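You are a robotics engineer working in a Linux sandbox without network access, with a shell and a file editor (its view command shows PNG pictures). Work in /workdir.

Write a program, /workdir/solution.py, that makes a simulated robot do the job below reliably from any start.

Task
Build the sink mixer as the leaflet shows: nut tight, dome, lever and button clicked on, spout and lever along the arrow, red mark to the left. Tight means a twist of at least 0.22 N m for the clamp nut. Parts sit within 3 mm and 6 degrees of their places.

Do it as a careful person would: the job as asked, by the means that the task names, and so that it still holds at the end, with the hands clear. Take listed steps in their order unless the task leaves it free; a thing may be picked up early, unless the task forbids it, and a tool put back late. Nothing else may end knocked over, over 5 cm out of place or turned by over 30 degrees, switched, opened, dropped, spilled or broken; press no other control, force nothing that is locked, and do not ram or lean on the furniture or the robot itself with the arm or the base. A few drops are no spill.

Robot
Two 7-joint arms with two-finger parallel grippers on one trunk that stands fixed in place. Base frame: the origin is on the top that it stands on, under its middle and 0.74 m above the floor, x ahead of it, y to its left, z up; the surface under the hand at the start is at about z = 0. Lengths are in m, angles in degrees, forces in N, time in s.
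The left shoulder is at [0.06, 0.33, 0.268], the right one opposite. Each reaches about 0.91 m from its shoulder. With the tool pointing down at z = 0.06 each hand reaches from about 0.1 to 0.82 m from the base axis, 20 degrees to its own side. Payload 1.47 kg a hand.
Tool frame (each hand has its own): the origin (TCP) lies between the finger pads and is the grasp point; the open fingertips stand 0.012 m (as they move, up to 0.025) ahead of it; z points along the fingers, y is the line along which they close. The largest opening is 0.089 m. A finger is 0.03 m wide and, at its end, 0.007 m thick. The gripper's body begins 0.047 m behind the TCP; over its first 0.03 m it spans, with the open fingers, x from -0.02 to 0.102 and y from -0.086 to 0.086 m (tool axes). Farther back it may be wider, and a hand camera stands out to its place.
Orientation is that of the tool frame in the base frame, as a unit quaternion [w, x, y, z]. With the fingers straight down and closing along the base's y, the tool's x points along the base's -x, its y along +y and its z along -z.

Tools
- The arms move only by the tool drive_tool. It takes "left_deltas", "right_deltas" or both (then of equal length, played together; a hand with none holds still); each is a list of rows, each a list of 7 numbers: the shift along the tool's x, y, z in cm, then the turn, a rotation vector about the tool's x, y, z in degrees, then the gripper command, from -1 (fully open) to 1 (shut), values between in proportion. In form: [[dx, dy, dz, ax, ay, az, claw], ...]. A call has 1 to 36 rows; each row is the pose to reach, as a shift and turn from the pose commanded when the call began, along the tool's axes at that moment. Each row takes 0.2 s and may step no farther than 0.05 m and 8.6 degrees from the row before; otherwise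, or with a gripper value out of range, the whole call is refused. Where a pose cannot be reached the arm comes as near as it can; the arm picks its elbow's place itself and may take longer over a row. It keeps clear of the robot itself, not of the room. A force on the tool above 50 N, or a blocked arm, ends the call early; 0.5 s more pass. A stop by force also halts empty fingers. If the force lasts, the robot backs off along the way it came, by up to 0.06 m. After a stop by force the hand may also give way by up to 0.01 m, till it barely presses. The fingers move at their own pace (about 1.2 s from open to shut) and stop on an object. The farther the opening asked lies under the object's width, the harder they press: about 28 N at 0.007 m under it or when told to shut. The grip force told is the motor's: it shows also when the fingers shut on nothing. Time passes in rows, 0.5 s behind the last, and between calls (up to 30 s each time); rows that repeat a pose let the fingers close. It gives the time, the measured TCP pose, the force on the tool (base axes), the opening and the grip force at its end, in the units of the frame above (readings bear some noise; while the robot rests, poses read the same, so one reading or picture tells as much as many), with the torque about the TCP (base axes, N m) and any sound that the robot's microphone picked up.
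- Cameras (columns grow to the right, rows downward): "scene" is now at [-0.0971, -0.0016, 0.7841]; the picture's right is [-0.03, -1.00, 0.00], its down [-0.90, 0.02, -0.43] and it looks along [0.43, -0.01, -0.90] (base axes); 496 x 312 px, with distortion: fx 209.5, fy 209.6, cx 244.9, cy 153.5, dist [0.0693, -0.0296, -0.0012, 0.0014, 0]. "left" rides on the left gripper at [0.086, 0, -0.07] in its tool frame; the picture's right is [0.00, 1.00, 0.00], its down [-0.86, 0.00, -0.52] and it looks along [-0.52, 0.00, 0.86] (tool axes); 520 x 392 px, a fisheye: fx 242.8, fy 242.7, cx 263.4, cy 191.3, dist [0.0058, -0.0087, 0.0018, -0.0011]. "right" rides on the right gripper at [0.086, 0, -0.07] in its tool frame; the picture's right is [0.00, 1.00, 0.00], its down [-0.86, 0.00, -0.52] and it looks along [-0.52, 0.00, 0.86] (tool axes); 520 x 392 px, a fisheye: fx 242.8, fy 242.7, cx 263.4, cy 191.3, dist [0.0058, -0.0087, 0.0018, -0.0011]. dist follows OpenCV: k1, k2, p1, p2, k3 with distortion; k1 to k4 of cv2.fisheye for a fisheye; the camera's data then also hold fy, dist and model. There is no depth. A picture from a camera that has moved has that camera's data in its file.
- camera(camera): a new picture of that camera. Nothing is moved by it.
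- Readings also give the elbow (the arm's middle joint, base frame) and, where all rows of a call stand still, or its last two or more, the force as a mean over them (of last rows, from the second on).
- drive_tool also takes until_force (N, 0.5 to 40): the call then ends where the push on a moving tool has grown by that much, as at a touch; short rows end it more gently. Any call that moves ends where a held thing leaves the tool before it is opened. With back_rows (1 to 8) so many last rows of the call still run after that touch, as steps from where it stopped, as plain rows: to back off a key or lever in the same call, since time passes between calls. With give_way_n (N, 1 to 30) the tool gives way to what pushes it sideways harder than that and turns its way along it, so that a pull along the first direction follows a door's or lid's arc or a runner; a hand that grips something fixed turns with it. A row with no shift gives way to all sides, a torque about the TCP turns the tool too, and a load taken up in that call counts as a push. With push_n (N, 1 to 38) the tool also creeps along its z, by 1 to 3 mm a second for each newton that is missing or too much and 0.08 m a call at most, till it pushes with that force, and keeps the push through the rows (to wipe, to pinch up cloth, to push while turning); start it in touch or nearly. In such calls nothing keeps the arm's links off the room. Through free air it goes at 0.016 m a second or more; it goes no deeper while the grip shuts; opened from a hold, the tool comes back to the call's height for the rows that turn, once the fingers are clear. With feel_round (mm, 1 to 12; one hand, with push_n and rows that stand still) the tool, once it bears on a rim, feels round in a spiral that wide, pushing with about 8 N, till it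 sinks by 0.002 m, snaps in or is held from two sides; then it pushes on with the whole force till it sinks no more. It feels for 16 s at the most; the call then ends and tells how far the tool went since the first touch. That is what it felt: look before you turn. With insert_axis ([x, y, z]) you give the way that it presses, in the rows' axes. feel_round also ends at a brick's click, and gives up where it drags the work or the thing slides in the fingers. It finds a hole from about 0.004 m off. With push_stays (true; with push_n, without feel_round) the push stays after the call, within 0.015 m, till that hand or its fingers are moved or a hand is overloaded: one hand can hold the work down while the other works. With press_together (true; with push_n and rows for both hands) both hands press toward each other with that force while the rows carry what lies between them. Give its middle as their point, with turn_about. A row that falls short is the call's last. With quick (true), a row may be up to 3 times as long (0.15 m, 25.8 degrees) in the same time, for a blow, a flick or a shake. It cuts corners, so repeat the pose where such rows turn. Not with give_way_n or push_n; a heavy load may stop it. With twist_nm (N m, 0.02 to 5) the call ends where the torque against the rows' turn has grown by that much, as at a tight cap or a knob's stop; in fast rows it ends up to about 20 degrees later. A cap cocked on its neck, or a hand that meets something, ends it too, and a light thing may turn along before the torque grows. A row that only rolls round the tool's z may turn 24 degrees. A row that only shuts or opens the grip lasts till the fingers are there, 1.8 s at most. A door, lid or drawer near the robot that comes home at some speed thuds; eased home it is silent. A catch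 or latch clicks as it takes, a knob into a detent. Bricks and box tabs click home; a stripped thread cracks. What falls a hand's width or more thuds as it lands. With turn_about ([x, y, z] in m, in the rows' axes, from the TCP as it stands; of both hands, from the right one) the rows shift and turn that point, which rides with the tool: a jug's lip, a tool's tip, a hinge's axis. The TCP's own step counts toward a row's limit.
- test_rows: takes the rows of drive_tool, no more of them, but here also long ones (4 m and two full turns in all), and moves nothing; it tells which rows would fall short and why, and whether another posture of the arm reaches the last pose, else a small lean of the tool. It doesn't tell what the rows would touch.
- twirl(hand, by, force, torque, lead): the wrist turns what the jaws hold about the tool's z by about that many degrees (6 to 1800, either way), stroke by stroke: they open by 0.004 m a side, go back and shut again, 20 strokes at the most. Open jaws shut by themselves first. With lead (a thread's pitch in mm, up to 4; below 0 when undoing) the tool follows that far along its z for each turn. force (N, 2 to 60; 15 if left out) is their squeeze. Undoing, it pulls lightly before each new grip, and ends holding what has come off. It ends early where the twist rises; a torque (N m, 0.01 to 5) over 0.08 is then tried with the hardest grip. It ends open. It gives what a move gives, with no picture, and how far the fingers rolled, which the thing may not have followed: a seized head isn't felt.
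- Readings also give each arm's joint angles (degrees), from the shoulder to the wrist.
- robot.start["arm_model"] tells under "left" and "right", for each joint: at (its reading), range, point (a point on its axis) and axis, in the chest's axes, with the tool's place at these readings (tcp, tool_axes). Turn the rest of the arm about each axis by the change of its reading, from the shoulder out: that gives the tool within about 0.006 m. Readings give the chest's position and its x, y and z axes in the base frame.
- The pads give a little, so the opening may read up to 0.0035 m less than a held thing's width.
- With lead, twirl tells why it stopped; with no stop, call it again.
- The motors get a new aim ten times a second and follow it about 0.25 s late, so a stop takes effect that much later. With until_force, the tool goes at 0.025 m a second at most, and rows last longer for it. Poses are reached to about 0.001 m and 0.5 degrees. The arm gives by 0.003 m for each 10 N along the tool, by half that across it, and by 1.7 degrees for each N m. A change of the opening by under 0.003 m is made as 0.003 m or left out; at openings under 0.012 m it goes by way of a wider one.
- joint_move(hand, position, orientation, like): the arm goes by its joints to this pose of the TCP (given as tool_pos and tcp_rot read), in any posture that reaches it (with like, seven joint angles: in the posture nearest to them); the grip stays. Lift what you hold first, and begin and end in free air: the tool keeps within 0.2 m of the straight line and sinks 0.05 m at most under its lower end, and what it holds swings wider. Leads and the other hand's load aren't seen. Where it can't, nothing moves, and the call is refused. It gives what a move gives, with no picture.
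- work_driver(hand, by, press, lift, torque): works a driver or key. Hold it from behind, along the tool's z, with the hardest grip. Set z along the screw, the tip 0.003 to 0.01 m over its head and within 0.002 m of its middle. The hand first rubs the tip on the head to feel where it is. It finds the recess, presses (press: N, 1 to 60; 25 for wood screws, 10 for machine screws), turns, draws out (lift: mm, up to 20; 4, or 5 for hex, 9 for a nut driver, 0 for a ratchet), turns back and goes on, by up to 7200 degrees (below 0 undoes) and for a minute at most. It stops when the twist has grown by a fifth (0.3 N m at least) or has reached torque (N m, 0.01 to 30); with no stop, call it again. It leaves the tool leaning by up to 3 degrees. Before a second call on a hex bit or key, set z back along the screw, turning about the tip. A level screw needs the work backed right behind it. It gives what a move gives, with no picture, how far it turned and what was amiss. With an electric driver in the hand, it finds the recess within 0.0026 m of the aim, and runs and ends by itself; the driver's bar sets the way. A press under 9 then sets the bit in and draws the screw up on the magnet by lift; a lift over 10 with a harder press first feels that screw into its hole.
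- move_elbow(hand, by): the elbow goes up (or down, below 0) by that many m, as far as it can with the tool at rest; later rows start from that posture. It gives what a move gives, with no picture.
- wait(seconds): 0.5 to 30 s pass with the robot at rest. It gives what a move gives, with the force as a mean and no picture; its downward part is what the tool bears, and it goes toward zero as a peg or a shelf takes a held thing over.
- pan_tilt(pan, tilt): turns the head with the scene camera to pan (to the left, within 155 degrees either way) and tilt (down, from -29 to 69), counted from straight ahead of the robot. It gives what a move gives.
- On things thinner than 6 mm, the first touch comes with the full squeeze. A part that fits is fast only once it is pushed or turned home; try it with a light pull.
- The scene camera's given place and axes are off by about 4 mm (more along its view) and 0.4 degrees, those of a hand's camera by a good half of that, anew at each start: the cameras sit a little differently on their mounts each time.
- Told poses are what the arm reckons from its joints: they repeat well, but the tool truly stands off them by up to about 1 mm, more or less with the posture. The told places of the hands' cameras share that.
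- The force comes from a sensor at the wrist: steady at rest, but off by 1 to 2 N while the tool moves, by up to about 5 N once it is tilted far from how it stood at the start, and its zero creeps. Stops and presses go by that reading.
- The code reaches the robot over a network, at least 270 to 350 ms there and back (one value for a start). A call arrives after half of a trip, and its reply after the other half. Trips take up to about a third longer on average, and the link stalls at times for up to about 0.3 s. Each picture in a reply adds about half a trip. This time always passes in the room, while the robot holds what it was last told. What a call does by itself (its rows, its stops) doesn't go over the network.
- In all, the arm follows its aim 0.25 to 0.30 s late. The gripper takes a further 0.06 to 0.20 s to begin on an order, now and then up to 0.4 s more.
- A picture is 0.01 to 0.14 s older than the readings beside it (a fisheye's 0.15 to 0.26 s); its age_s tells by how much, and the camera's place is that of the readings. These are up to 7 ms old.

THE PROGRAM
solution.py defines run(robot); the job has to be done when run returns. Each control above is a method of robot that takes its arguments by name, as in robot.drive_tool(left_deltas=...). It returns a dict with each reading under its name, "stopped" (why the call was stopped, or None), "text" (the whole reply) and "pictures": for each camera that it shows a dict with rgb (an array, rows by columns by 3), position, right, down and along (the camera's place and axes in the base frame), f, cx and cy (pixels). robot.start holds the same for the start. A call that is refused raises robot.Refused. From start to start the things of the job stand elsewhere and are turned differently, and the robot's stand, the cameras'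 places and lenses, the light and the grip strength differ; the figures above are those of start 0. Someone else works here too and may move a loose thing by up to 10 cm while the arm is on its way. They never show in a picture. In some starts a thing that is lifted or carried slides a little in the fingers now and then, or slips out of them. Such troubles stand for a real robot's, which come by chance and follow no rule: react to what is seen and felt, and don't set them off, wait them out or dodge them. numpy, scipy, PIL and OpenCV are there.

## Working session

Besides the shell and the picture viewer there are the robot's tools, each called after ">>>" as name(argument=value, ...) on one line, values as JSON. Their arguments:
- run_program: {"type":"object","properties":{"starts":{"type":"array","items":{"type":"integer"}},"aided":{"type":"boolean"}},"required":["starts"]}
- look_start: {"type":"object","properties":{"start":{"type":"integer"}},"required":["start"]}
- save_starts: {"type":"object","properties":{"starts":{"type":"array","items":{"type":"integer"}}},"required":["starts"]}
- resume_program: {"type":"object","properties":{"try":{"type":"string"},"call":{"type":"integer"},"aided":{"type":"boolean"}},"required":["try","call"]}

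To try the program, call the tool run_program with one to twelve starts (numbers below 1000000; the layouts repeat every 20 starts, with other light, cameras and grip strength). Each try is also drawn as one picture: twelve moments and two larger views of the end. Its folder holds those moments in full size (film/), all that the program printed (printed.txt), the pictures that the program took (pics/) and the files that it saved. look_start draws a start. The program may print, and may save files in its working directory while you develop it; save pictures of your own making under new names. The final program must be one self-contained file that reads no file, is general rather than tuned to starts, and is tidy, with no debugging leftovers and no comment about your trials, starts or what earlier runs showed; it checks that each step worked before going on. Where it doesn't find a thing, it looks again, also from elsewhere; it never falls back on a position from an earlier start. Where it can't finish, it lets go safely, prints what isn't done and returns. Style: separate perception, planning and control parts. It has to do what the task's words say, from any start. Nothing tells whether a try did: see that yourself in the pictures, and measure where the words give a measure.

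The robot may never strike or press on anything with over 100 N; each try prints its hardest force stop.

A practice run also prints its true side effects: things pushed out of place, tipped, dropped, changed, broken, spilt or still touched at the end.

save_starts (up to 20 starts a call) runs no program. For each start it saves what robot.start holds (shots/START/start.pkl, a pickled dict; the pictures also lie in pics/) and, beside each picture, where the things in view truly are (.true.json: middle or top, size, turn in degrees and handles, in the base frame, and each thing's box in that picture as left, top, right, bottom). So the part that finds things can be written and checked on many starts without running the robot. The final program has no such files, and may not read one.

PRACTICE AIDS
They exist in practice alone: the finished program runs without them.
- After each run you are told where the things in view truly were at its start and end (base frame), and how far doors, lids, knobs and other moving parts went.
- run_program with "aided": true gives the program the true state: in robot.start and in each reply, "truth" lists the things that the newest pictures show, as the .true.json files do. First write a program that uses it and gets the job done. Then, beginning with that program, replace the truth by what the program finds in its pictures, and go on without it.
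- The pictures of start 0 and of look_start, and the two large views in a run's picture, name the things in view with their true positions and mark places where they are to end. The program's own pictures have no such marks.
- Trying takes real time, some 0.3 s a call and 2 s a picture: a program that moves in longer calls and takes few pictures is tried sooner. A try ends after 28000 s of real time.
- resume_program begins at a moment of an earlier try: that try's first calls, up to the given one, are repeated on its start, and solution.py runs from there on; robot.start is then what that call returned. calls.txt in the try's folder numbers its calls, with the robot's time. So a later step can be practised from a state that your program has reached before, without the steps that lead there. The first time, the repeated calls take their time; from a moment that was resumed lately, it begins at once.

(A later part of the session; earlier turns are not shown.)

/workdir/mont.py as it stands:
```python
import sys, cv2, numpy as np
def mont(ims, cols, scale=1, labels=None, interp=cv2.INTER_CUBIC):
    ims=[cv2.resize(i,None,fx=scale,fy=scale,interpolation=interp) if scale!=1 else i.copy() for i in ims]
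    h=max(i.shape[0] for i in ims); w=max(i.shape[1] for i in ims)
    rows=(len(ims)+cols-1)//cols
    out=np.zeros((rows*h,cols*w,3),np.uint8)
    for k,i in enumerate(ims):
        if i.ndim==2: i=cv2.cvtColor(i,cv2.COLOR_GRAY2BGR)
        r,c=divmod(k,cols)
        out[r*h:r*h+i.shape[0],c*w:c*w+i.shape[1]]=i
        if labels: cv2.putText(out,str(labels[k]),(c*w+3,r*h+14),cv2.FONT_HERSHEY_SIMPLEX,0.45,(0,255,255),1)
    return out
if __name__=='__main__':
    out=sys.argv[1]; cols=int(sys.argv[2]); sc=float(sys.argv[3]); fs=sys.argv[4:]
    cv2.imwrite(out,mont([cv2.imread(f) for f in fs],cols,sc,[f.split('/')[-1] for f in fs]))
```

```bash
cd /workdir; cat src/c_perception.py
```

```text
# ======================================================================================
# Perception
# ======================================================================================

HOUSING_ROWS = 322, 378  # the gripper's white housing may show from the first row on and fills the second
LENS_RADIUS = 250        # pixels of the fisheye's image circle that are used
PAINTS = ("chrome", "white", "plate", "cream", "brass", "blue", "red", "black")


def camera_pose(picture):
    axes = np.column_stack([picture["right"], picture["down"], picture["along"]])
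    return make_pose(picture["position"], Rotation.from_matrix(axes).as_matrix())


@dataclass(eq=False)
class Camera:
    """How a hand camera sits: as told in the tool frame, and its measured departure from that."""
    mount: np.ndarray
    error: np.ndarray = field(default_factory=lambda: np.zeros(6))


def paint_maps(colour):
    """How much each pixel of a white-balanced picture looks like each of the PAINTS."""
    red, green, blue = np.moveaxis(np.log(colour + 0.03), -1, 0)
    cool, light = blue - red, colour.mean(-1)
    grey = ramp(cool, -0.28, -0.1) * ramp(cool, 0.5, 0.3)
    return np.stack([grey * ramp(light, 0.25, 0.45), grey * ramp(light, 0.5, 0.8),
                     grey * ramp(light, 0.8, 0.6), ramp(light, 0.7, 1.0), ramp(green - blue, 0.4, 0.65),
                     ramp(cool, 0.2, 0.5), ramp(red - green, 0.25, 0.5), ramp(light, 0.35, 0.2)], -1)


def gradients(colour):
    """How hue and lightness change along the picture's rows and down its columns."""
    red, green, blue = np.moveaxis(np.log(cv2.GaussianBlur(colour, (0, 0), 0.6) + 0.25), -1, 0)
    channels = np.stack([1.5 * (blue - red), 1.5 * (red - green), green], -1)
    return [cv2.Sobel(channels, cv2.CV_32F, *order, scale=1 / 8) for order in ((1, 0), (0, 1))]


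def lookup(image, pixels):
    flat = pixels.reshape(-1, pixels.shape[-2], 2).astype(np.float32)
    return cv2.remap(image, flat, None, cv2.INTER_LINEAR).reshape(pixels.shape[:-1] + image.shape[2:])


class View:
    """One picture of a hand camera, with the fingers that stand in it."""

    def __init__(self, picture, camera, opening):
        self.camera, self.told = camera, camera_pose(picture)
        self.picture, self.opening = picture, opening  # dev
        self.tool = self.told @ invert(camera.mount)
        self.fingers = Thing(Model("fingers", finger_solids(opening)), self.tool)
        self.focal = np.array([picture["f"], picture["fy"]])
        self.centre = np.array([picture["cx"], picture["cy"]])
        self.distortion = np.r_[1, picture["dist"]][::-1]
        rgb = np.asarray(picture["rgb"], np.float32)
        white = np.median(rgb[HOUSING_ROWS[1]:, 220:300], (0, 1))
        self.colour = rgb / (170 * white / white.mean())
        self.paints, self.gradients = paint_maps(self.colour), gradients(self.colour)

    @property
    def pose(self):
        return self.told @ nudge(self.camera.error)

    @property
    def eye(self):
        return self.pose[:3, 3]

    def project(self, points):
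        seen = apply(invert(self.pose), points)
        radius = norm(seen[..., :2]) + 1e-12
        angle = np.arctan2(radius, seen[..., 2])
        scale = angle * np.polyval(self.distortion, angle ** 2) / radius
        return self.centre + self.focal * seen[..., :2] * scale[..., None]

    def sees(self, points, things):
        pixels = self.project(points)
        seen = (norm(pixels - self.centre) < LENS_RADIUS) & (pixels[:, 1] > 4) & (pixels[:, 1] < HOUSING_ROWS[0])
        for thing in (self.fingers, *things):
            seen[seen] = ~thing.hides(points[seen], self.eye)
        return seen

    def edges(self, thing, others):
        """The thing's visible edge samples in its own frame: rows of a point and a direction."""
        edges = thing.model.edges(apply(invert(thing.pose), self.eye))
        return edges[self.sees(apply(thing.pose, edges[:, :3]), (thing, *others))]

    def trace(self, pose, edges):
        """Where edge samples fall in the picture, and the direction across them there."""
        pixels = self.project(apply(pose, edges[:, :3]))
        along = self.project(apply(pose, edges[:, :3] + 0.1 * MM * edges[:, 3:])) - pixels
        return pixels, along[..., ::-1] * (-1, 1) / norm(along)[..., None]

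    def contrast(self, pixels, across):
        """How much of an edge there is at the pixels that runs square to the given directions."""
        dx, dy = (lookup(image, pixels) for image in self.gradients)
        cos, sin = across[..., :1], across[..., 1:]
        return (norm(dx * cos + dy * sin) - norm(dy * cos - dx * sin)).clip(0)

    def nearest_edges(self, pose, edges, reach):
        """For each edge sample the likeliest edge within so many pixels: place, direction across, weight."""
        pixels, across = self.trace(pose, edges)
        steps = np.linspace(-reach, reach, 25)
        profile = self.contrast(pixels[:, None] + steps[:, None] * across[:, None], across[:, None])
        before, middle, after = profile[:, :-2], profile[:, 1:-1], profile[:, 2:]
        peaks = (middle > before) & (middle >= after)
        merit = peaks * clarity(middle) * np.exp(-(steps[1:-1] / reach) ** 2)
        best = merit.argmax(1)
        return pixels + steps[best + 1, None] * across, across, merit.max(1)


def clarity(contrast):
    """From 0 for grain and noise to 1 for a plain edge."""
    return contrast ** 2 / (contrast ** 2 + 0.04 ** 2)


def edge_support(views, thing, others=()):
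    """The share of the thing's visible edges that the pictures show, nearer pictures counting more."""
    shown = total = 1e-9
    for view in views:
        edges = view.edges(thing, others)
        if len(edges):
            weight = norm(view.eye - thing.position) ** -2
            shown += weight * view.nearest_edges(thing.pose, edges, 1.2)[2].sum()
            total += weight * len(edges)
    return shown / total if total > 1 else 0.0


def paint_evidence(views, thing, others):
    """How well the thing's visible paints show in the pictures, each paint counting the same."""
    points, _, paints = thing.model.skin
    points, total = apply(thing.pose, points), 0
    for view in views:
        seen = view.sees(points, (thing, *others))
        shown = lookup(view.paints, view.project(points))
        for paint in set(paints):
            total += ((shown[:, PAINTS.index(paint)] - 0.25) * seen)[paints == paint].mean()
    return total


def best_edges(views, thing, ranges, others=(), frame=None):
    """The thing, nudged by that mix of six ranges (in the frame, else its own) whose edges show best."""
    frame = thing.pose if frame is None else frame
    poses = frame @ np.array([nudge(change) for change in product(*ranges)]) @ invert(frame) @ thing.pose
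    score = np.zeros(len(poses))
    for view in views:
        edges = view.edges(thing, others)
        if len(edges):
            score += clarity(view.contrast(*view.trace(poses, edges))).sum(1) / norm(view.eye - thing.position) ** 2
    return Thing(thing.model, poses[score.argmax()]) if score.any() else thing


def around(reach, step):
    count = round(reach / step)
    return np.arange(-count, count + 1) * step


def fit_edges(views, thing, leeway, others=(), frame=None, camera=None, reaches=(4, 3, 2, 2, 1.5, 1.5)):
    """The thing, moved till its edges lie on those in the pictures.

    leeway tells how far it may be off in each of the six ways of nudge, in the given frame or
    else its own. If a camera is given, how that sits is measured along with it.
    """
    frame = thing.pose if frame is None else frame
    leeway = np.r_[leeway, (3, 3, 4, 0.3, 0.3, 0.3) if camera else (0,) * 6]
    free = np.flatnonzero(leeway)
    change = np.r_[np.zeros(6), camera.error if camera else np.zeros(6)]

    def moved(change):
        if camera:
            camera.error = change[6:]
        return Thing(thing.model, frame @ nudge(change[:6]) @ invert(frame) @ thing.pose)

    def misses(change):
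        pose = moved(change).pose
        return np.concatenate([((view.project(apply(pose, edges[:, :3])) - found) * across).sum(1)
                               for view, edges, found, across, _ in matches])

    visible = [(view, edges) for view in views if len(edges := view.edges(thing, others))]
    for reach in reaches if visible else ():
        matches = [(view, edges, *view.nearest_edges(moved(change).pose, edges, reach)) for view, edges in visible]
        miss = misses(change)
        slopes = np.column_stack([(misses(change + 0.01 * np.eye(12)[i]) - miss) / 0.01 for i in free])
        merit, step = np.concatenate([match[-1] for match in matches]), np.zeros(len(free))
        for _ in range(5):
            weighted = slopes.T * merit / (1 + ((miss + slopes @ step) / (0.3 * reach)) ** 2)
            step = -np.linalg.solve(weighted @ slopes + np.diag(leeway[free] ** -2.0),
                                    weighted @ miss + change[free] / leeway[free] ** 2)
        change[free] += step
    return moved(change)


class Overview:
    """Pictures laid onto level planes, to search a stretch of the table for a model's paints."""
    COARSE = 5

    def __init__(self, views, low, high, cell, screens=()):
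        self.views, self.cell, self.screens, self.levels = views, cell, screens, {}
        counts = np.ceil((np.asarray(high) - low) / cell / self.COARSE).astype(int)
        self.coarse = low + (np.moveaxis(np.indices(counts), 0, -1) + 0.5) * self.COARSE * cell
        self.grid = self.enlarged(self.coarse)

    def enlarged(self, image):
        return cv2.resize(image.astype(np.float32), None, fx=self.COARSE, fy=self.COARSE)

    def level(self, height):
        """The maps of all paints at about this height, as the nearest pictures show them."""
        index = round(height / self.cell)
        if index not in self.levels:
            points = np.dstack([self.coarse, np.full(self.coarse.shape[:2], index * self.cell)])
            paints, total = 0, 1e-6
            for view in self.views:
                seen = view.sees(points.reshape(-1, 3), self.screens).reshape(points.shape[:2])
                weight = (self.enlarged(seen) > 0.99) * self.enlarged(norm(points - view.eye) ** -4)
                paints = paints + lookup(view.paints, self.enlarged(view.project(points))) * weight[..., None]
                total = total + weight
            self.levels[index] = np.moveaxis(paints, -1, 0) / total
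        return self.levels[index]

    def scores(self, marks, margin):
        """For each cell, the weighted sum of the paints that lie at the marks round it."""
        points, paints, weights = marks
        rows, columns = np.array(self.grid.shape[:2]) - 2 * margin
        total = np.zeros((rows, columns), np.float32)
        cells = np.round(points[:, :2] / self.cell).astype(int) + margin
        for (i, j), height, paint, weight in zip(cells, points[:, 2], paints, weights):
            total += np.float32(weight) * self.level(height)[paint, i:i + rows, j:j + columns]
        return total

    def search(self, model, rest, headings=None, count=4):
        """The best places for a model that lies in the pose rest, turned any way: (score, thing) pairs."""
        points, paints, weights = stencil(model, rest)
        middle = np.r_[(points[:, :2].min(0) + points[:, :2].max(0)) / 2, 0]
        radius = norm((points - middle)[:, :2]).max()
        if headings is None:
            upright = model.round and abs(rest[2, 2]) > 0.99
            headings = [0] if upright else spread(0, 360, min(30, np.degrees(2.5 * self.cell / radius)))
        margin = int(radius / self.cell) + 1
        maps = np.array([self.scores(((points - middle) @ spin("z", angle).T, paints, weights), margin)
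                         for angle in headings])
        best, found = maps.max(0), []
        for _ in range(count):
            i, j = np.unravel_index(best.argmax(), best.shape)
            place = make_pose(np.r_[self.grid[i + margin, j + margin], 0], spin("z", headings[maps[:, i, j].argmax()]))
            found.append((float(best[i, j]), Thing(model, place @ shifted(rest, -middle))))
            cv2.circle(best, (int(j), int(i)), int(0.02 / self.cell), -1, -1)
        return found


def stencil(model, rest):
    """Marks for a lying model: its paints where it shows from above, and their lack just beside it."""
    points, normals, paints = model.skin
    points, footprint = apply(rest, points), apply(rest, model.points)[:, :2]
    shown = (normals @ rest[2, :3] > 0.5) & ~Thing(model, rest).hides(points, np.array([0, 0, 99.0]))
    random = np.random.default_rng(0)
    inner = random.permutation(np.flatnonzero(shown))[:120]
    points, paints = points[inner], np.array([PAINTS.index(paint) for paint in paints[inner]])
    beside = random.uniform(footprint.min(0) - 0.015, footprint.max(0) + 0.015, (4000, 2))
    gap = cdist(beside, footprint).min(1) - model.step
    beside = beside[(gap > 2 * MM) & (gap < 7 * MM)][:len(points)]
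    heights = points[cdist(beside, points[:, :2]).argmin(1), 2]
    return (np.r_[points, np.c_[beside, heights]], np.r_[paints, paints[:len(beside)]],
            np.r_[np.full(len(points), 1 / len(points)), np.full(len(beside), -1 / len(beside))])


def nearest_views(views, thing, others, count=4):
    points = thing.points[::10]
    return sorted(views, key=lambda view: -view.sees(points, others).mean() / norm(view.eye - thing.position))[:count]


def settle(views, thing, others):
    """A roughly known thing that lies on something level, measured closely."""
    views, level = nearest_views(views, thing, others), make_pose(thing.position)
    thing = best_edges(views, thing, (around(9, 1.5), around(9, 1.5), [0], [0], [0], [0]), others, level)
    if thing.model in (CARTRIDGE, BUTTON):
        turns = [Thing(thing.model, thing.pose @ nudge((0, 0, 0, 0, 0, angle))) for angle in range(0, 360, 6)]
        thing = max(turns, key=lambda turn: paint_evidence(views, turn, others))
    return fit_edges(views, thing, (3, 3, 0, 0, 0, 0 if thing.model.round else 4), others, make_pose(thing.position))


def find_body(views):
    overview = Overview(views, np.array([-0.05, -0.55]), (0.85, 0.55), 6 * MM)
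    score, body = overview.search(BODY, np.eye(4), count=1)[0]
    body = fit_edges(views, body, (10, 10, 0, 0, 0, 5), reaches=(20, 14, 10, 8, 5))
    return body if score > 0.5 else None


def calibrate(views, body):
    """Measures how the views' camera sits, and returns the body as that camera's arm reckons it."""
    body = fit_edges(views, body, (10, 10, 0, 0, 0, 5), reaches=(12, 8, 5))
    body = fit_edges(views, body, (10, 10, 0, 0, 0, 5), camera=views[0].camera, reaches=(6, 5, 4, 3, 2, 1.5, 1.5))
    return body if edge_support(views, body) > 0.35 else None


def find_leaflet(views, body):
    """The leaflet, which stands somewhere behind the body and faces the robot."""
    overview = Overview(views, body.position[:2] - (0.15, 0.6), body.position[:2] + (0.65, 0.6), 6 * MM, [body])
    found = overview.search(LEAFLET_FOOT, np.eye(4), headings=around(24, 2), count=6)
    upright = make_pose(axes=spin("x", 90))
    fits = [fit_edges(views, Thing(LEAFLET, foot.pose @ upright), (15, 0, 15, 0, 3, 0), [body], reaches=(12, 8, 5, 3, 2))
            for _, foot in found]
    support, best = max((edge_support(views, fit, [body]), index) for index, fit in enumerate(fits))
    return fits[best] if support > 0.2 else None


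def overlaps(thing, other):
    points = thing.points
    return (other.distance(points[points[:, 2] > points[:, 2].mean()]) < 3 * MM).mean() > 0.2


def find_part(overview, model, rests, known):
    """The best-fitting thing of this model that lies in one of the given ways, apart from known things."""
    found = [pair for rest in rests for pair in overview.search(model, rest, count=6)]
    found = [(score, thing) for score, thing in sorted(found, key=lambda pair: -pair[0])
             if score > 0.3 and not any(overlaps(thing, other) for other in known)]
    best, merit = None, 0.2
    for score, thing in found[:4]:
        if score > 0.75 * found[0][0] or not best:
            thing = settle(overview.views, thing, known)
            support = edge_support(nearest_views(overview.views, thing, known), thing, known)
            LOG("cand", model.name, round(score, 2), round(support, 2), thing.position * 1000, round(heading(thing.pose[:, 0]), 1))
            if support > 0.3 and score * support > merit:
                best, merit = thing, score * support
    return best


def find_rest(rings):
    """The wooden rest, where two slip rings still lie on it."""
    first, second = (ring.position for ring in rings)
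    if min(first[2], second[2]) > 0.01 and norm(first - second) < 0.1:
        return Thing(RING_REST, make_pose((first + second) * (0.5, 0.5, 0), spin("z", heading(first - second))))


def measure_held(view, thing, others):
    """Where a held thing is that was expected at its pose; it may have slid and swung between the pads."""
    pads = make_pose(thing.position, view.tool[:3, :3])
    twist = 0 if thing.model.round else 3
    kept = fit_edges([view], thing, (2, 0.5, 0.2, 0.2, 0.3, twist), others, pads)
    slid = best_edges([view], thing, (around(15, 1), [0], around(15, 1.5), [0], around(9, 3), [0]), others, pads)
    slid = fit_edges([view], slid, (3, 0.5, 3, 0.2, 3, twist), others, make_pose(slid.position, view.tool[:3, :3]))
    supports = [edge_support([view], fit, others) for fit in (kept, slid)]
    LOG("held", thing.model.name, np.round(supports, 2), *(offset(pads, make_pose(f.position, f.pose[:3, :3] @ thing.pose[:3, :3].T @ pads[:3, :3])) for f in (kept, slid)))
    return (slid if supports[1] > 1.2 * supports[0] else kept) if max(supports) > 0.2 else None


def measure_height(view, thing, others, reach):
    """A part on the mixer, which may have stayed up to reach above its expected pose; None if it doesn't show."""
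    heights = np.arange(-2, reach / MM + 1)
    candidates = [Thing(thing.model, raised(thing.pose, height * MM)) for height in heights[::2]]
    best = max(candidates, key=lambda candidate: edge_support([view], candidate, others))
    best = fit_edges([view], best, (0.3, 0.3, 2, 0.5, 0.5, 0 if thing.model.round else 5), others, reaches=(3, 2, 1.5, 1.5))
    LOG("height", thing.model.name, offset(thing.pose, best.pose), round(edge_support([view], thing, others), 2), round(edge_support([view], best, others), 2))
    return best if edge_support([view], best, others) > 0.2 else None
```

```bash
cd /workdir; cat src/d_planning.py src/e_control.py
```

```text
# ======================================================================================
# Planning
# ======================================================================================

@dataclass(frozen=True)
class Hold:
    """A place where a part can be held."""
    width: float            # between the pads
    tips: float             # height of the fingertips on the part
    along: float = 0.0      # how far out on its arm; there the pads have to lie along the arm
    cost: float = 0.0


@dataclass(frozen=True, eq=False)
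class Part:
    """One step of the leaflet. Heights are those of the part's underside above the table."""
    model: Model
    holds: tuple
    seat: float             # where it comes to rest on the mixer
    home: float             # where it ends once it is fastened
    facing: float = None    # the hand's heading, from the part's, that shows the camera most
    slides: bool = False    # it slides down the column by itself
    press: float = None     # the opening of the fingertips that click it home


PARTS = (
    Part(BASE_RING, (Hold(0.058, 0.001),), 0.030, 0.030, slides=True),
    Part(SLIP_RING, (Hold(0.050, 0.001),), 0.0855, 0.0855, slides=True),
    Part(SPOUT, (Hold(0.024, 0.016, along=0.06),), 0.0905, 0.0905, facing=0),
    Part(SLIP_RING, (Hold(0.050, 0.001),), 0.1325, 0.1325, slides=True),
    Part(CARTRIDGE, (Hold(0.0244, 0.037),), 0.116, 0.116, facing=180),
    Part(NUT, (Hold(0.050, 0.003),), 0.145, 0.139),
    Part(DOME, (Hold(0.050, 0.001),), 0.1523, 0.151, press=0.028),
    Part(LEVER, (Hold(0.044, 0.005), Hold(0.016, 0.009, along=0.043, cost=8)), 0.170, 0.169, facing=0, press=0.026),
    Part(BUTTON, (Hold(0.016, 0.009),), 0.191, 0.189, press=0.0))

SHOULDERS = {"left": np.array([0.06, 0.33, 0.268]), "right": np.array([0.06, -0.33, 0.268])}
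UPPER_ARM, FOREARM, WRIST = np.array([[0.0525, 0, 0.293], [-0.0775, 0, 0.3425], [-0.076, 0, 0.2468]])
JOINT_RANGES = np.array([[-160, 160], [-110, 110], [-60, 60], [30, 174], [-80, 80], [0, 170], [-167, 167]])
MIRROR = {"left": -1, "right": 1}
TRAVEL_HEIGHT = 0.28    # an empty hand clears everything on the table
LOOK_HEIGHT = 0.08      # above a grasp
HOVER = 0.02            # above the mixer


def pointing_down(yaw, lean=0):
    """Tool axes with the camera opposite the heading yaw; a positive lean lowers the camera's side."""
    return spin("z", yaw) @ spin("y", -lean) @ np.diag([-1.0, 1.0, -1.0])


def tool_pose(hand, joints):
    s, q = MIRROR[hand], joints
    upper = spin("z", s * q[0]) @ spin("y", q[1]) @ spin("z", s * q[2])
    lower = upper @ spin("y", q[3])
    wrist = lower @ spin("z", s * q[4]) @ spin("y", q[5])
    return make_pose(SHOULDERS[hand] + upper @ UPPER_ARM + lower @ FOREARM + wrist @ WRIST,
                     wrist @ spin("z", s * q[6] - 180))


def posture(hand, pose):
    """Joint angles that reach the pose with the elbow up and the wrist least twisted, or None."""
    s = MIRROR[hand]
    q7, back = np.array(list(product(range(-166, 167, 2), (1, -1)))).T
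    wrist = pose[:3, :3] @ spin("z", 180 - s * q7)
    span = pose[:3, 3] - wrist @ WRIST - SHOULDERS[hand]
    local = np.einsum("nji,nj->ni", wrist, span)
    upper, lower = norm(UPPER_ARM), norm(FOREARM)
    with np.errstate(invalid="ignore"):
        bend = np.arccos((norm(span) ** 2 - upper ** 2 - lower ** 2) / (2 * upper * lower))
        q4 = np.degrees(bend + np.arcsin(UPPER_ARM[0] / upper) - np.arcsin(FOREARM[0] / lower))
        arm = spin("y", -q4) @ UPPER_ARM + FOREARM
        q5 = np.degrees(np.arcsin(-local[:, 1] / arm[:, 0]))
    q6 = np.degrees(np.arctan2(arm[:, 0] * np.cos(np.radians(q5)), arm[:, 2]) - np.arctan2(local[:, 0], local[:, 2]))
    shoulder = wrist @ spin("y", -q6) @ spin("z", -q5) @ spin("y", -q4)
    q2 = back * np.degrees(np.arccos(np.clip(shoulder[:, 2, 2], -1, 1)))
    q1 = np.degrees(np.arctan2(back * shoulder[:, 1, 2], back * shoulder[:, 0, 2]))
    q3 = np.degrees(np.arctan2(back * shoulder[:, 2, 1], -back * shoulder[:, 2, 0]))
    joints = np.c_[s * q1, q2, s * q3, q4, s * q5, wrap(q6), q7]
    joints = joints[np.all((joints > JOINT_RANGES[:, 0]) & (joints < JOINT_RANGES[:, 1]), 1)]
    return joints[np.argmin(abs(joints[:, 2]) + abs(joints[:, 4]))] if len(joints) else None


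def strain(hand, poses):
    """A cost for following the poses in turn; infinite if one is out of reach or the wrist would jump."""
    joints = [posture(hand, pose) for pose in poses]
    if any(row is None for row in joints) or abs(np.diff(joints, axis=0))[:, 4:].max() > 60:
        return np.inf
    worst = abs(np.array(joints)).max(0)
    return 4 * ramp(worst[6], 140, 167) + 3 * ramp(worst[3], 160, 174) + worst[4] / 20 + worst[2] / 30


def from_shoulder(hand, position):
    return (position - SHOULDERS[hand]) * (1, 1, 0)


def stage_over(hand, pose):
    """Where an empty hand arrives from afar: above the pose, though not too near its own shoulder."""
    away = from_shoulder(hand, pose[:3, 3])
    return shifted(pose, away * max(0, 0.3 / norm(away) - 1) + (0, 0, max(0, TRAVEL_HEIGHT - pose[2, 3])))


class Obstacles:
    """Points on all the things that a hand and its load have to keep clear of."""

    def __init__(self, things):
        points = np.concatenate([thing.points for thing in things])
        self.points = points[np.unique(np.round(points / (2.5 * MM)), axis=0, return_index=True)[1]]

    def gap(self, *things):
        gaps = [0.05]
        for thing in things:
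            points, own = apply(invert(thing.pose), self.points), thing.model.points
            near = points[np.all((points > own.min(0) - 0.03) & (points < own.max(0) + 0.03), 1)]
            gaps += [thing.model.distance(near).min()] if len(near) else []
        return min(gaps)


def sweep(start, end, turn):
    """Poses at the start's height that lead to above the end, turning about the vertical on the way."""
    way = (end - start)[:3, 3] * (1, 1, 0)
    count = int(max(norm(way) / 0.025, abs(turn) / 8)) + 1
    return [shifted(turned(start, turn * share), way * share) for share in np.linspace(0, 1, count + 1)]


def route(start, end, turn, hand, load, obstacles):
    """A carrying path that rises just as far as it has to; the load's pose is given in the tool frame."""
    path, height = [], 0.03
    for pose in sweep(start, end, turn):
        while height < 0.3:
            lifted = raised(pose, height)
            if obstacles.gap(Thing(hand, lifted), Thing(load.model, lifted @ load.pose)) > 0.9 * HOVER:
                break
            height += 0.01
        if path and lifted[2, 3] > path[-1][2, 3] + MM:
            path.append(raised(path[-1], lifted[2, 3] - path[-1][2, 3]))
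        path.append(lifted)
    return path + [end]


@dataclass(eq=False)
class Transfer:
    """How a hand takes a part, and by how much it turns it on the way."""
    hand: str
    grip: np.ndarray        # the tool's pose in the part's frame
    width: float
    opening: float
    cost: float
    turn: float = 0.0


def grips(part):
    """The ways to hold an upright part: (cost, width, the tool's pose in the part's frame)."""
    for hold in part.holds:
        for yaw, lean in product((0, 180) if hold.along else range(0, 360, 15), (0, 15, -15, 25, -30, -45)):
            axes = pointing_down(yaw, lean)
            off_centre = 0 if hold.along else 9 * MM * np.sign(lean)
            corner = (15 * MM - abs(off_centre)) * abs(np.sin(np.radians(lean)))
            tips = np.array([hold.along, 0, hold.tips + corner]) - axes[:, 0] * off_centre
            cost = hold.cost + abs(lean) / 5 + (0 if part.facing is None else abs(wrap(yaw - part.facing)) / 30)
            yield cost, hold.width, make_pose(tips - axes[:, 2] * fingertip(hold.width), axes)


def grasps(part, thing, obstacles):
    """Transfers as far as the grasp goes, the cheapest first."""
    itself, found = Obstacles([thing]), []
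    for cost, width, grip in grips(part):
        pose = thing.pose @ grip
        closed = Thing(hand_model(width + 0.004), pose)
        if itself.gap(closed) < 0.5 * MM or closed.points[:, 2].min() < 0:
            continue
        for room, cramped in ((0.018, 0), (0.008, 3)):
            hand = hand_model(width + room)
            gap = min(obstacles.gap(Thing(hand, raised(pose, height))) for height in (0, 0.04, LOOK_HEIGHT))
            if gap > 2.5 * MM and itself.gap(Thing(hand, pose)) > 2 * MM:
                for side in HANDS:
                    far = 6 * norm(from_shoulder(side, pose[:3, 3])) + 40 * max(0, MIRROR[side] * pose[1, 3] - 0.1)
                    found.append(Transfer(side, grip, width, width + room, cost + cramped + far + 6 * ramp(gap, 0.012, 0.002)))
                break
    return sorted(found, key=lambda transfer: transfer.cost)


def plan_transfer(part, thing, goal, obstacles, failed=()):
    """The cheapest way to bring the part to the goal pose, other than the failed grasps; or None."""
    needed = float(wrap(heading(goal[:, 0]) - heading(thing.pose[:, 0])))
    turns = (0, 45, -45, 90, -90) if part.model.round else (needed, needed - np.copysign(360, needed))
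    best, least = None, np.inf
    for transfer in grasps(part, thing, obstacles):
        if transfer.cost >= least:
            break
        hand, grasp = transfer.hand, thing.pose @ transfer.grip
        if any(hand == other and abs(offset(grasp, pose)).max() < 25 for other, pose in failed):
            continue
        for turn in turns:
            end = make_pose(goal[:3, 3], turned(thing.pose, turn)[:3, :3]) @ transfer.grip
            path = [stage_over(hand, grasp), grasp, *sweep(raised(grasp, 0.04), end, turn)[::3], end, raised(end, 0.1)]
            cost = transfer.cost + abs(turn) / 90 + strain(hand, path)
            if cost < least and obstacles.gap(Thing(hand_model(transfer.width + 0.01), end)) > 2 * MM:
                best, least = replace(transfer, turn=turn, cost=cost), cost
    return best


# ======================================================================================
# Control
# ======================================================================================

WIDEST = 0.0887         # the opening of a gripper


class Dropped(Trouble):
    """The held part has left the fingers."""


class Arm:
    """One arm with its gripper, camera, wrist sensor and the microphone."""

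    def __init__(self, robot, hand):
        self.robot, self.hand, self.reading = robot, hand, dict(robot.start)
        self.camera = Camera(invert(self.pose) @ camera_pose(robot.start["pictures"][hand]))
        self.claw = -1.0
        self.load = None        # the held thing, with its pose in the tool frame
        self.load_width = 0.0
        self.clicks = 0

    def read(self, name):
        return np.array(self.reading[f"{self.hand}_{name}"], float)

    @property
    def pose(self):
        return make_pose(self.read("tool_pos"), Rotation.from_quat(np.roll(self.read("tcp_rot"), -1)).as_matrix())

    @property
    def opening(self):
        return float(self.read("width"))

    @property
    def carried(self):
        return Thing(self.load.model, self.pose @ self.load.pose)

    def call(self, control, **arguments):
        """Calls a control of the robot and returns why that stopped early, if it did."""
        reply = getattr(self.robot, control)(**arguments)
        self.reading.update(reply)
        self.clicks += any("snap" in row or "click" in row for row in reply["text"].split("\n") if "heard" in row)
        LOG("  ", self.hand[0], control[:5], self.reading["clock"], self.read("tool_pos") * 1000, "w", self.opening, "F", self.read("wrist_force"), {k: v for k, v in arguments.items() if k[-6:] != "deltas" and k not in ("hand", "position", "orientation", "like")} or "", [r[:230] for r in reply["text"].split("\n") if r and not r.startswith(("left_", "right_", "clock", "chest", "head "))] or "")
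        if self.load and self.opening < self.load_width - 0.005:
            name, self.load = self.load.model.name, None
            raise Dropped(f"the {name} slipped out of the fingers")
        return reply.get("stopped")

    def look(self):
        return View(self.robot.camera(camera=self.hand)["pictures"][self.hand], self.camera, self.opening)

    def rows(self, poses, **options):
        rows = [[*(offset(self.pose, pose) * (0.1, 0.1, 0.1, 1, 1, 1)).tolist(), self.claw] for pose in poses]
        return self.call("drive_tool", **{f"{self.hand}_deltas": rows}, **options)

    def drive(self, path, step, **options):
        """Follows the path in rows of at most this step; returns why it stopped early, if it did."""
        poses = [self.pose]
        for pose in path:
            start, change = poses[-1], offset(poses[-1], pose)
            count = int(max(norm(change[:3]) * MM / step, norm(change[3:]) / 7.5)) + 1
            poses += [start @ nudge(change * (index + 1) / count) for index in range(count)]
        for first in range(1, len(poses), 22):
            batch = poses[first:first + 22]
            if stopped := self.rows(batch + batch[-1:], **options):
                return stopped
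            miss = offset(self.pose, batch[-1])
            if norm(miss[:3]) > 5 or norm(miss[3:]) > 1.5:
                raise Trouble(f"the {self.hand} arm could not reach where it had to go")

    def move(self, *path, step=0.035):
        if stopped := self.drive(path, step):
            raise Trouble(f"the {self.hand} arm was stopped: {stopped}")

    def align(self, pose):
        """Moves to a pose as exactly as the arm can."""
        for _ in range(3):
            self.move(pose, step=0.02)
            if norm(offset(self.pose, pose)[:3]) < 0.35:
                break

    def creep(self, pose, step=0.003):
        """Moves slowly to the pose or to a touch; tells whether it got there."""
        return not self.drive([pose], step, until_force=5)

    def rise(self, height):
        if self.pose[2, 3] < height - MM:
            self.move(raised(self.pose, height - self.pose[2, 3]))

    def swing(self, joints):
        """Goes to a posture through free air, in halves where the whole way is refused."""
        pose, now = tool_pose(self.hand, joints), self.read("joint angles")
        turn = np.roll(Rotation.from_matrix(pose[:3, :3]).as_quat(), 1)
        try:
            stopped = self.call("joint_move", hand=self.hand, position=pose[:3, 3].tolist(),
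                                orientation=turn.tolist(), like=joints.tolist())
        except self.robot.Refused:
            if abs(joints - now).max() < 10:
                raise Trouble(f"the {self.hand} arm found no way to its next posture") from None
            self.swing((now + joints) / 2)
            return self.swing(joints)
        if stopped:
            raise Trouble(f"the {self.hand} arm was stopped: {stopped}")

    def travel(self, pose):
        """Takes the empty hand to a pose by way of the travelling height."""
        joints = posture(self.hand, stage_over(self.hand, pose))
        if joints is None:
            raise Trouble(f"a pose is beyond the {self.hand} arm's reach")
        if self.pose[2, 3] < TRAVEL_HEIGHT - 0.01:
            self.move(raised(self.pose, max(0, 0.1 - self.pose[2, 3])), stage_over(self.hand, self.pose))
        self.swing(joints)
        if norm(self.pose[:3, 3] - pose[:3, 3]) > 0.01:
            self.move(pose)

    def open(self, opening):
        self.load = None
        claw = float(np.clip(1 - 2 * opening / WIDEST, -1, 1))
        if claw != self.claw:
            self.claw = claw
            self.rows([self.pose])

    def grasp(self, thing, width):
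        """Shuts the fingers on the thing, which they centre between them."""
        self.open(0)
        if abs(self.opening - width) > 0.004:
            self.open(width + 0.012)
            raise Trouble(f"the fingers did not shut on the {thing.model.name}")
        pose = invert(self.pose) @ thing.pose
        pose[1, 3] = 0
        self.load, self.load_width = Thing(thing.model, pose), self.opening

    def downward(self):
        return (-self.pose[2, :3]).tolist()

    def feel(self):
        """Feels round with the held part, which bears on a rim, till it sinks in."""
        self.rows([self.pose] * 4, push_n=8, feel_round=3, insert_axis=self.downward())

    def wriggle(self, degrees):
        """Turns the held part about its axis under a light push."""
        about, pose = make_pose(self.carried.position), self.pose
        turns = [about @ make_pose(axes=spin("z", angle)) @ invert(about) @ pose for angle in spread(0, degrees, 1)]
        self.rows(turns + turns[-1:] * 3, push_n=5, insert_axis=self.downward())

    def press(self, limit):
        """Pushes straight down from a touch, a little harder each time, till it clicks or the force is at the limit."""
        clicks, start, depth = self.clicks, self.pose, 0.0
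        free, push = self.read("wrist_force")[2], 0
        while self.clicks == clicks and push < limit and depth < 0.03:
            step = np.clip((limit - push) / 6, 0.6, 2.5) * MM
            depth += step
            if self.call("drive_tool", **{f"{self.hand}_deltas": [[0, 0, float(step) * 100, 0, 0, 0, self.claw]] * 2}):
                break
            push = self.read("wrist_force")[2] - free
        self.move(raised(start, 0.004))

    def screw_tight(self, torque):
        """Turns what stands between the fingers clockwise; tells whether the twist rose to the torque."""
        for _ in range(6):
            stopped = self.call("twirl", hand=self.hand, by=360, force=20, torque=torque, lead=2)
            self.claw = float(1 - 2 * self.opening / WIDEST)
            if stopped:
                return "torque" in stopped
        return False
```

```bash
cd /workdir; cat src/f_job.py; cat build.py; cat dv.py
```

```text
# ======================================================================================
# The job
# ======================================================================================

NUT_TORQUE = 0.33       # N m; the nut is tight from 0.22 on
PRESS_LIMIT = 43        # N
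ATTEMPTS = 6
SURVEY = ((0.44, 0.27, 0), (0.34, 0.30, 90), (0.33, 0.22, 180), (0.30, 0.08, -90))  # x, y and heading, for the left


class Job:
    """What is known of the table, and the steps that build the mixer on it."""

    def __init__(self, robot):
        self.arms = {hand: Arm(robot, hand) for hand in HANDS}
        self.bodies = {}        # for each arm, the mixer's body as that arm reckons it
        self.fixtures = list(ROBOT_FIXTURES)
        self.loose = {}         # parts on the table
        self.built = {}         # parts on the mixer, with their poses in the body's frame
        self.done = []
        self.surveys = 0

    def mixer(self, hand="left", without=None):
        body = self.bodies[hand]
        return [body] + [Thing(part.model, body.pose @ pose) for part, pose in self.built.items() if part is not without]

    def others(self, part, hand="left"):
        """Everything on the table but the part."""
        return self.mixer(hand, part) + self.fixtures + [thing for other, thing in self.loose.items() if other is not part]

    def use(self, hand):
        """One arm, with the other out of its way."""
        self.park(self.arms[HANDS[hand == "left"]])
        return self.arms[hand]

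    def park(self, arm):
        pose = make_pose((0.3, -MIRROR[arm.hand] * 0.5, TRAVEL_HEIGHT + 0.04), pointing_down(-MIRROR[arm.hand] * 150))
        if norm(arm.pose[:3, 3] - pose[:3, 3]) > 0.02:
            arm.travel(pose)

    # Looking

    def survey(self):
        """Pictures of the whole table, from other places each time."""
        views, shift, swing = [], *((0, 0), (0.04, 35), (-0.02, -35))[self.surveys % 3]
        self.surveys += 1
        for hand in HANDS:
            arm, side = self.use(hand), -MIRROR[hand]
            arm.open(WIDEST)
            for x, y, yaw in SURVEY:
                poses = [make_pose((x + shift, side * (y + shift), TRAVEL_HEIGHT), pointing_down(side * (yaw + swing + more)))
                         for more in (0, 20)]
                arm.travel(next(pose for pose in poses if posture(hand, pose) is not None))
                views.append(arm.look())
        return views

    def study(self):
        """Finds the body, measures both cameras against it, and finds what else is on the table."""
        views = []
        while not (body := views and find_body(views)):
            if self.surveys == 3:
                raise Trouble("the mixer's body was not found")
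            views += self.survey()
        for hand in HANDS[::-1]:
            arm, close = self.use(hand), []
            first = heading(from_shoulder(hand, body.position)) - MIRROR[hand] * 45
            for quarter in range(4):
                pose = make_pose(body.position + (0, 0, 0.21), pointing_down(first - MIRROR[hand] * 90 * quarter))
                (arm.move if quarter else arm.travel)(pose)
                close.append(arm.look())
            self.bodies[hand] = calibrate(close + [view for view in views if view.camera is arm.camera], body)
            if not self.bodies[hand]:
                raise Trouble(f"the {hand} camera could not measure the mixer's body")
            LOG("body", hand, self.bodies[hand].position * 1000, heading(self.bodies[hand].pose[:, 0]), arm.camera.error)
            views += close
        leaflet = find_leaflet(views, body)
        self.fixtures += [Thing(PLATE_TABS, self.bodies["left"].pose)] + ([leaflet] if leaflet else [])
        SAVE("study", views=views, bodies=list(self.bodies.values()), leaflet=leaflet)
        self.take_stock(views)

    def take_stock(self, views):
        """Finds the parts that are not on the mixer yet, the largest first."""
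        overview = Overview(views, np.array([-0.1, -0.75]), (0.85, 0.75), 3 * MM, self.mixer() + self.fixtures)
        self.loose = {}
        for part in sorted(PARTS, key=lambda part: -len(part.model.points) * part.model.step ** 2):
            if part not in self.built and (thing := find_part(overview, part.model, self.rests(part), self.others(part))):
                self.loose[part] = thing
                rings = [thing for thing in self.loose.values() if thing.model is SLIP_RING]
                if part.model is SLIP_RING and len(rings) == 2 and (rest := find_rest(rings)):
                    self.fixtures = [thing for thing in self.fixtures if thing.model is not RING_REST] + [rest]

    def rests(self, part):
        return [make_pose((0, 0, z)) for z in ((0.018, 0) if part.model is SLIP_RING else (0,))]

    def look_closely(self, arm, part):
        """Measures a part from just above where it was last seen; tells whether it is still there."""
        before, view = self.loose.pop(part), arm.look()
        middle = before.points[:, :2].mean(0)
        reach = norm(before.points[:, :2] - middle).max() + 0.12
        overview = Overview([view], middle - reach, middle + reach, 2.5 * MM, self.mixer(arm.hand))
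        thing = find_part(overview, part.model, self.rests(part), self.others(part, arm.hand))
        SAVE("look " + part.model.name, view=view, thing=thing, before=before, others=self.others(part, arm.hand))
        if not thing:
            raise Trouble(f"the {part.model.name} is no longer where it was seen")
        self.loose[part] = thing
        change = offset(before.pose, thing.pose)
        LOG("closely", part.model.name, change)
        return norm(change[:3]) < 6 and norm(change[3:]) < 12

    # Handling

    def goal(self, part, hand="left"):
        return raised(self.bodies[hand].pose, max(part.seat, 0.13) if part.slides else part.seat)

    def plan(self, part, failed):
        """How to bring the part to the mixer; the spout is swung aside if it is in the way."""
        def attempt():
            return plan_transfer(part, self.loose[part], self.goal(part), Obstacles(self.others(part)), failed)

        transfer, spout = attempt(), next((other for other in self.built if other.model is SPOUT), None)
        if spout and (not transfer or transfer.cost > 14):
            pose, side = self.built[spout], (invert(self.bodies["left"].pose) @ self.loose[part].pose)[1, 3]
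            aside = -np.copysign(50, side)
            self.built[spout] = raised(make_pose(axes=spin("z", aside)), spout.home)
            freer, self.built[spout] = attempt(), pose
            if freer and (not transfer or freer.cost < transfer.cost - 4):
                self.swivel(spout, aside)
                transfer = freer
        if not transfer:
            raise Trouble(f"there is no room to grasp the {part.model.name}")
        LOG("plan", part.model.name, transfer.hand, "yaw", round(heading(-(self.loose[part].pose @ transfer.grip)[:, 0])), "lean", round(np.degrees(np.arcsin(-transfer.grip[2, 0]))), "turn", round(transfer.turn), "cost", round(transfer.cost, 1))
        return transfer

    def fetch(self, part, failed):
        """Picks the part up and carries it over the mixer; returns the arm that holds it."""
        for _ in range(4):
            transfer = self.plan(part, failed)
            arm, thing = self.use(transfer.hand), self.loose[part]
            failed.append((arm.hand, thing.pose @ transfer.grip))
            arm.open(transfer.opening)
            arm.travel(raised(thing.pose @ transfer.grip, LOOK_HEIGHT))
            failed.pop()
            if self.look_closely(arm, part):
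                break
        else:
            raise Trouble(f"the {part.model.name} does not stay where it is seen")
        end = make_pose(self.bodies[arm.hand].position, turned(thing.pose, transfer.turn)[:3, :3])
        thing = self.loose[part]
        grasp = thing.pose @ transfer.grip
        failed.append((arm.hand, grasp))
        arm.move(raised(grasp, thing.points[:, 2].max() - thing.position[2] - part.holds[0].tips + 0.012))
        if not arm.creep(grasp, step=0.005) and arm.pose[2, 3] > grasp[2, 3] + 2 * MM:
            raise Trouble(f"the fingers met something on their way to the {part.model.name}")
        arm.grasp(thing, transfer.width)
        failed.pop()
        SAVE("grasp " + part.model.name, view=arm.look(), thing=arm.carried)
        del self.loose[part]
        end = raised(end, self.top(part) + HOVER) @ invert(arm.load.pose)
        turn = transfer.turn + float(wrap(heading(end[:, 0]) - heading(arm.pose[:, 0]) - transfer.turn))
        path = route(arm.pose, end, turn, hand_model(transfer.width), arm.load, Obstacles(self.others(part)))
        arm.move(*path, step=0.025)
        return arm

    def top(self, part):
        """The height of the mixer's highest point, without the part."""
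        return max(thing.points[:, 2].max() for thing in self.mixer(without=part))

    def tool_for(self, arm, part, height):
        """The tool's pose that holds the part upright on the mixer's axis, turned as it has to go in."""
        body = self.bodies[arm.hand].pose
        yaw = heading((arm.carried.pose if part.model.round else body)[:, 0])
        return make_pose(np.r_[body[:2, 3], height], spin("z", yaw)) @ invert(arm.load.pose)

    def aim(self, arm, part):
        """Measures the held part and the column in one picture, and brings the two into line."""
        for gap in (HOVER, 0.005):
            view, mixer = arm.look(), self.mixer(arm.hand)
            expected = Thing(part.model, view.tool @ arm.load.pose)
            held = measure_held(view, expected, mixer)
            SAVE("held " + part.model.name, view=view, expected=expected, thing=held, others=mixer)
            if not held:
                raise Trouble(f"the {part.model.name} does not show in the hand")
            arm.load = Thing(part.model, invert(view.tool) @ held.pose)
            arm.align(self.tool_for(arm, part, self.top(part) + gap / 2 + 0.002))

    def insert(self, arm, part):
        """Lowers the held part on to its seat, or as far as the hand can follow it, and lets go."""
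        def short():
            return arm.carried.position[2] - depth

        self.aim(arm, part)
        obstacles, depth = Obstacles(self.mixer(arm.hand)), part.seat
        hand = hand_model(arm.load_width + 0.012)
        while part.slides and depth < 0.135 and obstacles.gap(Thing(hand, self.tool_for(arm, part, depth))) < 0.004:
            depth += 0.002
        arm.creep(self.tool_for(arm, part, depth - 0.001), step=0.002)
        LOG("inserted", part.model.name, "short", round(short() * 1000, 1))
        if short() > 0.003:
            arm.feel()
            LOG("felt", round(short() * 1000, 1))
        for degrees in () if part.model.round else (6, -12):
            if short() > 0.003:
                arm.wriggle(degrees)
                LOG("wriggled", round(short() * 1000, 1))
        if short() > 0.003:
            raise Trouble(f"the {part.model.name} did not go on")
        self.built[part] = raised(np.eye(4), part.seat)
        arm.open(arm.load_width + 0.012)
        self.withdraw(arm)

    def withdraw(self, arm):
        arm.rise(self.top(None) + 0.04)

    def over_axis(self, arm, opening, height):
        """Brings the upright, empty hand on to the mixer's axis; returns its pose with the fingertips at this height."""
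        body, yaw = self.bodies[arm.hand], heading(-arm.pose[:, 0])
        pose = make_pose(body.position + (0, 0, height + fingertip(opening)), pointing_down(yaw))
        arm.move(raised(pose, arm.pose[2, 3] - pose[2, 3]))
        arm.open(opening)
        return pose

    def fasten(self, arm, part, clicks):
        """Screws the nut tight, or presses a part till it clicks."""
        if part.model is NUT:
            pose = self.over_axis(arm, 0.062, part.seat + 0.003)
            arm.move(raised(pose, 0.025))
            if not arm.creep(pose, step=0.005) or not arm.screw_tight(NUT_TORQUE):
                raise Trouble("the nut did not come tight")
            self.withdraw(arm)
        elif part.press is not None and arm.clicks == clicks:
            pose = self.over_axis(arm, part.press, part.seat + part.model.points[:, 2].max())
            arm.move(raised(pose, 0.008))
            arm.creep(raised(pose, -0.006), step=0.002)
            arm.press(PRESS_LIMIT)
            self.withdraw(arm)
            if arm.clicks == clicks:
                raise Trouble(f"the {part.model.name} did not click")
        self.built[part] = raised(np.eye(4), part.home)

    def check(self, arm, part):
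        arm.open(WIDEST)
        view, mixer = arm.look(), self.mixer(arm.hand, part)
        expected = Thing(part.model, raised(self.bodies[arm.hand].pose, part.home))
        thing = measure_height(view, expected, mixer, max(0.01, self.top(part) - part.home))
        SAVE("check " + part.model.name, view=view, expected=expected, thing=thing, others=mixer)

    def swivel(self, spout, yaw):
        """Swings the spout to this heading from the arrow."""
        now = heading(self.built[spout][:, 0])
        arm = self.use("left" if (now + yaw) / 2 < 0 else "right")
        body = self.bodies[arm.hand].pose
        grip = make_pose((0.14, 0, spout.home + 0.022 + fingertip(0.024)), pointing_down(180))
        arc = [turned(body, angle) @ grip for angle in np.linspace(now, yaw, 15)]
        arm.open(0.05)
        arm.travel(raised(arc[0], 0.04))
        arm.creep(arc[0], step=0.005)
        arm.grasp(Thing(SPOUT, body @ self.built[spout]), 0.024)
        arm.move(*arc)
        arm.open(0.05)
        self.built[spout] = raised(make_pose(axes=spin("z", yaw)), spout.home)
        self.withdraw(arm)

    def recover(self):
        for arm in self.arms.values():
            if arm.load:
                raise Trouble("holding")
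            arm.rise(0.12)

    def build_in(self, part):
        failed = []
        for attempt in range(ATTEMPTS):
            try:
                if part not in self.loose:
                    self.take_stock(self.survey())
                if part not in self.loose:
                    raise Trouble(f"the {part.model.name} was not found")
                arm = self.fetch(part, failed)
                clicks = arm.clicks
                self.insert(arm, part)
                self.fasten(arm, part, clicks)
                self.check(arm, part)
                self.done.append(part)
                return
            except Trouble as trouble:
                print(f"{trouble}; trying again")
                LOG("TROUBLE", trouble)
                if part in self.built or attempt > 2:
                    raise
                self.recover()

    def build(self):
        self.study()
        for part in PARTS:
            self.build_in(part)
        spout = PARTS[2]
        if abs(heading(self.built[spout][:, 0])) > 2:
            self.swivel(spout, 0)


def run(robot):
    job = Job(robot)
    try:
        job.build()
        for arm in job.arms.values():
            job.park(arm)
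    except Trouble as trouble:
        print(f"Stopped: {trouble}")
    left = [part.model.name for part in PARTS if part not in job.done]
    print(f"Not done: {', '.join(left)}" if left else "The mixer is built.")
"""python3 build.py [final]: joins src/*.py; 'final' drops the LOG/SAVE lines."""
import glob,sys,re
src=''.join(open(f).read() for f in sorted(glob.glob('/workdir/src/*.py'))).rstrip()+'\n'
DEV='''
import os as _os, pickle as _pickle
np.set_printoptions(precision=2, suppress=True, linewidth=200)
ECHO = False
def LOG(*a):
    if ECHO: print(*a)
    elif _os.getcwd() != "/workdir": print(*a, file=open("log.txt", "a"))
def SAVE(tag, **d):
    n = len([f for f in _os.listdir(".") if f.endswith(".pkl")])
    def plain(x):
        if isinstance(x, Thing): return ("thing", x.model.name, x.pose)
        if isinstance(x, View): return ("view", x.picture, x.camera.mount, x.camera.error.copy(), x.opening)
        if isinstance(x, (list, tuple)): return [plain(i) for i in x]
        return x
    _pickle.dump({k: plain(v) for k, v in d.items()}, open(f"{n:03d}_{tag.replace(' ', '_')}.pkl", "wb"))
'''
if 'final' in sys.argv:
    out=''.join(l for l in src.splitlines(True) if not re.match(r'\s*(LOG|SAVE)\(',l) and '# dev' not in l)
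    open('/workdir/solution.py','w').write(out)
else:
    out=src.replace('\nMM = 0.001\n',DEV+'\nMM = 0.001\n',1)
    open('/workdir/core.py','w').write(out)
    if 'sol' in sys.argv: open('/workdir/solution.py','w').write(out)
"dev helpers"
import json,glob,os,pickle
from core import *
from mont import mont
np.set_printoptions(precision=2,suppress=True,linewidth=170)
MOUNT=make_pose([0.086,0,-0.07],Rotation.from_matrix(np.array([[0,1,0],[-0.8557,0,-0.5175],[-0.5175,0,0.8557]]).T).as_matrix())
def loadpic(f):
    if f.endswith('.pkl'): return pickle.load(open(f,'rb'))
    c=json.load(open(f[:-4]+'.json')); c['rgb']=cv2.imread(f)[:,:,::-1].copy(); return c
def canvas(v,centre=None,half=90,scale=4,g=1.0):
    im=np.clip(v.colour[...,::-1]*170*g,0,255).astype(np.uint8)
    if centre is None: o=np.zeros(2); size=(im.shape[1]*scale,im.shape[0]*scale)
    else: o=v.project(np.array(centre,float))-half; size=(2*half*scale,)*2
    A=np.array([[scale,0,-o[0]*scale],[0,scale,-o[1]*scale]],float)
    return cv2.warpAffine(im,A,tuple(int(s) for s in size),flags=cv2.INTER_CUBIC),lambda p:(p-o)*scale
def dots(im,P,col,r=1):
    for p in P:
        if np.all(np.abs(p)<1e4): cv2.circle(im,(int(p[0]*16),int(p[1]*16)),int(r*16),col,-1,cv2.LINE_AA,4)
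def overlay(v,things,centre=None,half=90,scale=4,fingers=False,g=1.0,others=()):
    im,f=canvas(v,centre,half,scale,g)
    for t in things:
        e=v.edges(t,[o for o in list(things)+list(others) if o is not t])
        if len(e): dots(im,f(v.trace(t.pose,e)[0]),(0,255,0))
    if fingers:
        t=Thing(Model('f',v.fingers.model.solids,1.5*MM),v.tool); e=v.edges(t,[]); dots(im,f(v.trace(t.pose,e)[0]),(255,0,255))
    return im
def at(x,y,z=0,yaw=0): return make_pose((x,y,z),spin('z',yaw))
SURV=sorted(glob.glob('/workdir/runs/034_*'),key=lambda d:int(d.split('start')[1]))+['/workdir/runs/033_start4']
def truth_of(d):
    T={}
    for f in glob.glob(d+'/*.pkl'):
        for t in loadpic(f)['read'].get('truth',[]): T[(t['name'],tuple(t['centre']))]=t
    return list(T.values())
NAMES={'base ring':BASE_RING,'slip ring':SLIP_RING,'swivel spout':SPOUT,'tap cartridge':CARTRIDGE,'clamp nut':NUT,'dome cover':DOME,'tap lever':LEVER,'index button':BUTTON}
def true_thing(t):
    m=NAMES.get(t['name'])
    if m is None: return None
    yaw=t['yaw']-90; d={'swivel spout':73.5,'tap lever':41.5,'tap cartridge':1.5}.get(t['name'],0)*MM
    c=np.array(t['centre'][:2])-d*spin('z',yaw)[:2,0]
    return Thing(m,at(*c,t['foot_top_z'][0],yaw))
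def views_of(d,cams=None):
    cams=cams or {h:Camera(MOUNT) for h in HANDS}
    out={}
    for h in HANDS:
        out[h]=[]
        for k in range(8):
            p=loadpic(f'{d}/{h}{k}.pkl'); out[h].append(View(p,cams[h],0.0887))
    return out
def calibrated(d):
    cams={h:Camera(MOUNT) for h in HANDS}; V=views_of(d,cams); B={}
    ov=Overview(V['left'][:4],np.array([0,-0.45]),(0.75,0.45),0.006)
    body=ov.search(BODY,np.eye(4),count=1)[0][1]
    for h in HANDS:
        b=fit_edges(V[h][3:],body,(10,10,0,0,0,5),reaches=(20,14,10,8,5))
        B[h]=fit_edges(V[h][3:],b,(10,10,0,0,0,5),camera=cams[h],reaches=(6,5,4,3,2,1.5,1.5))
    return V,B,cams
```

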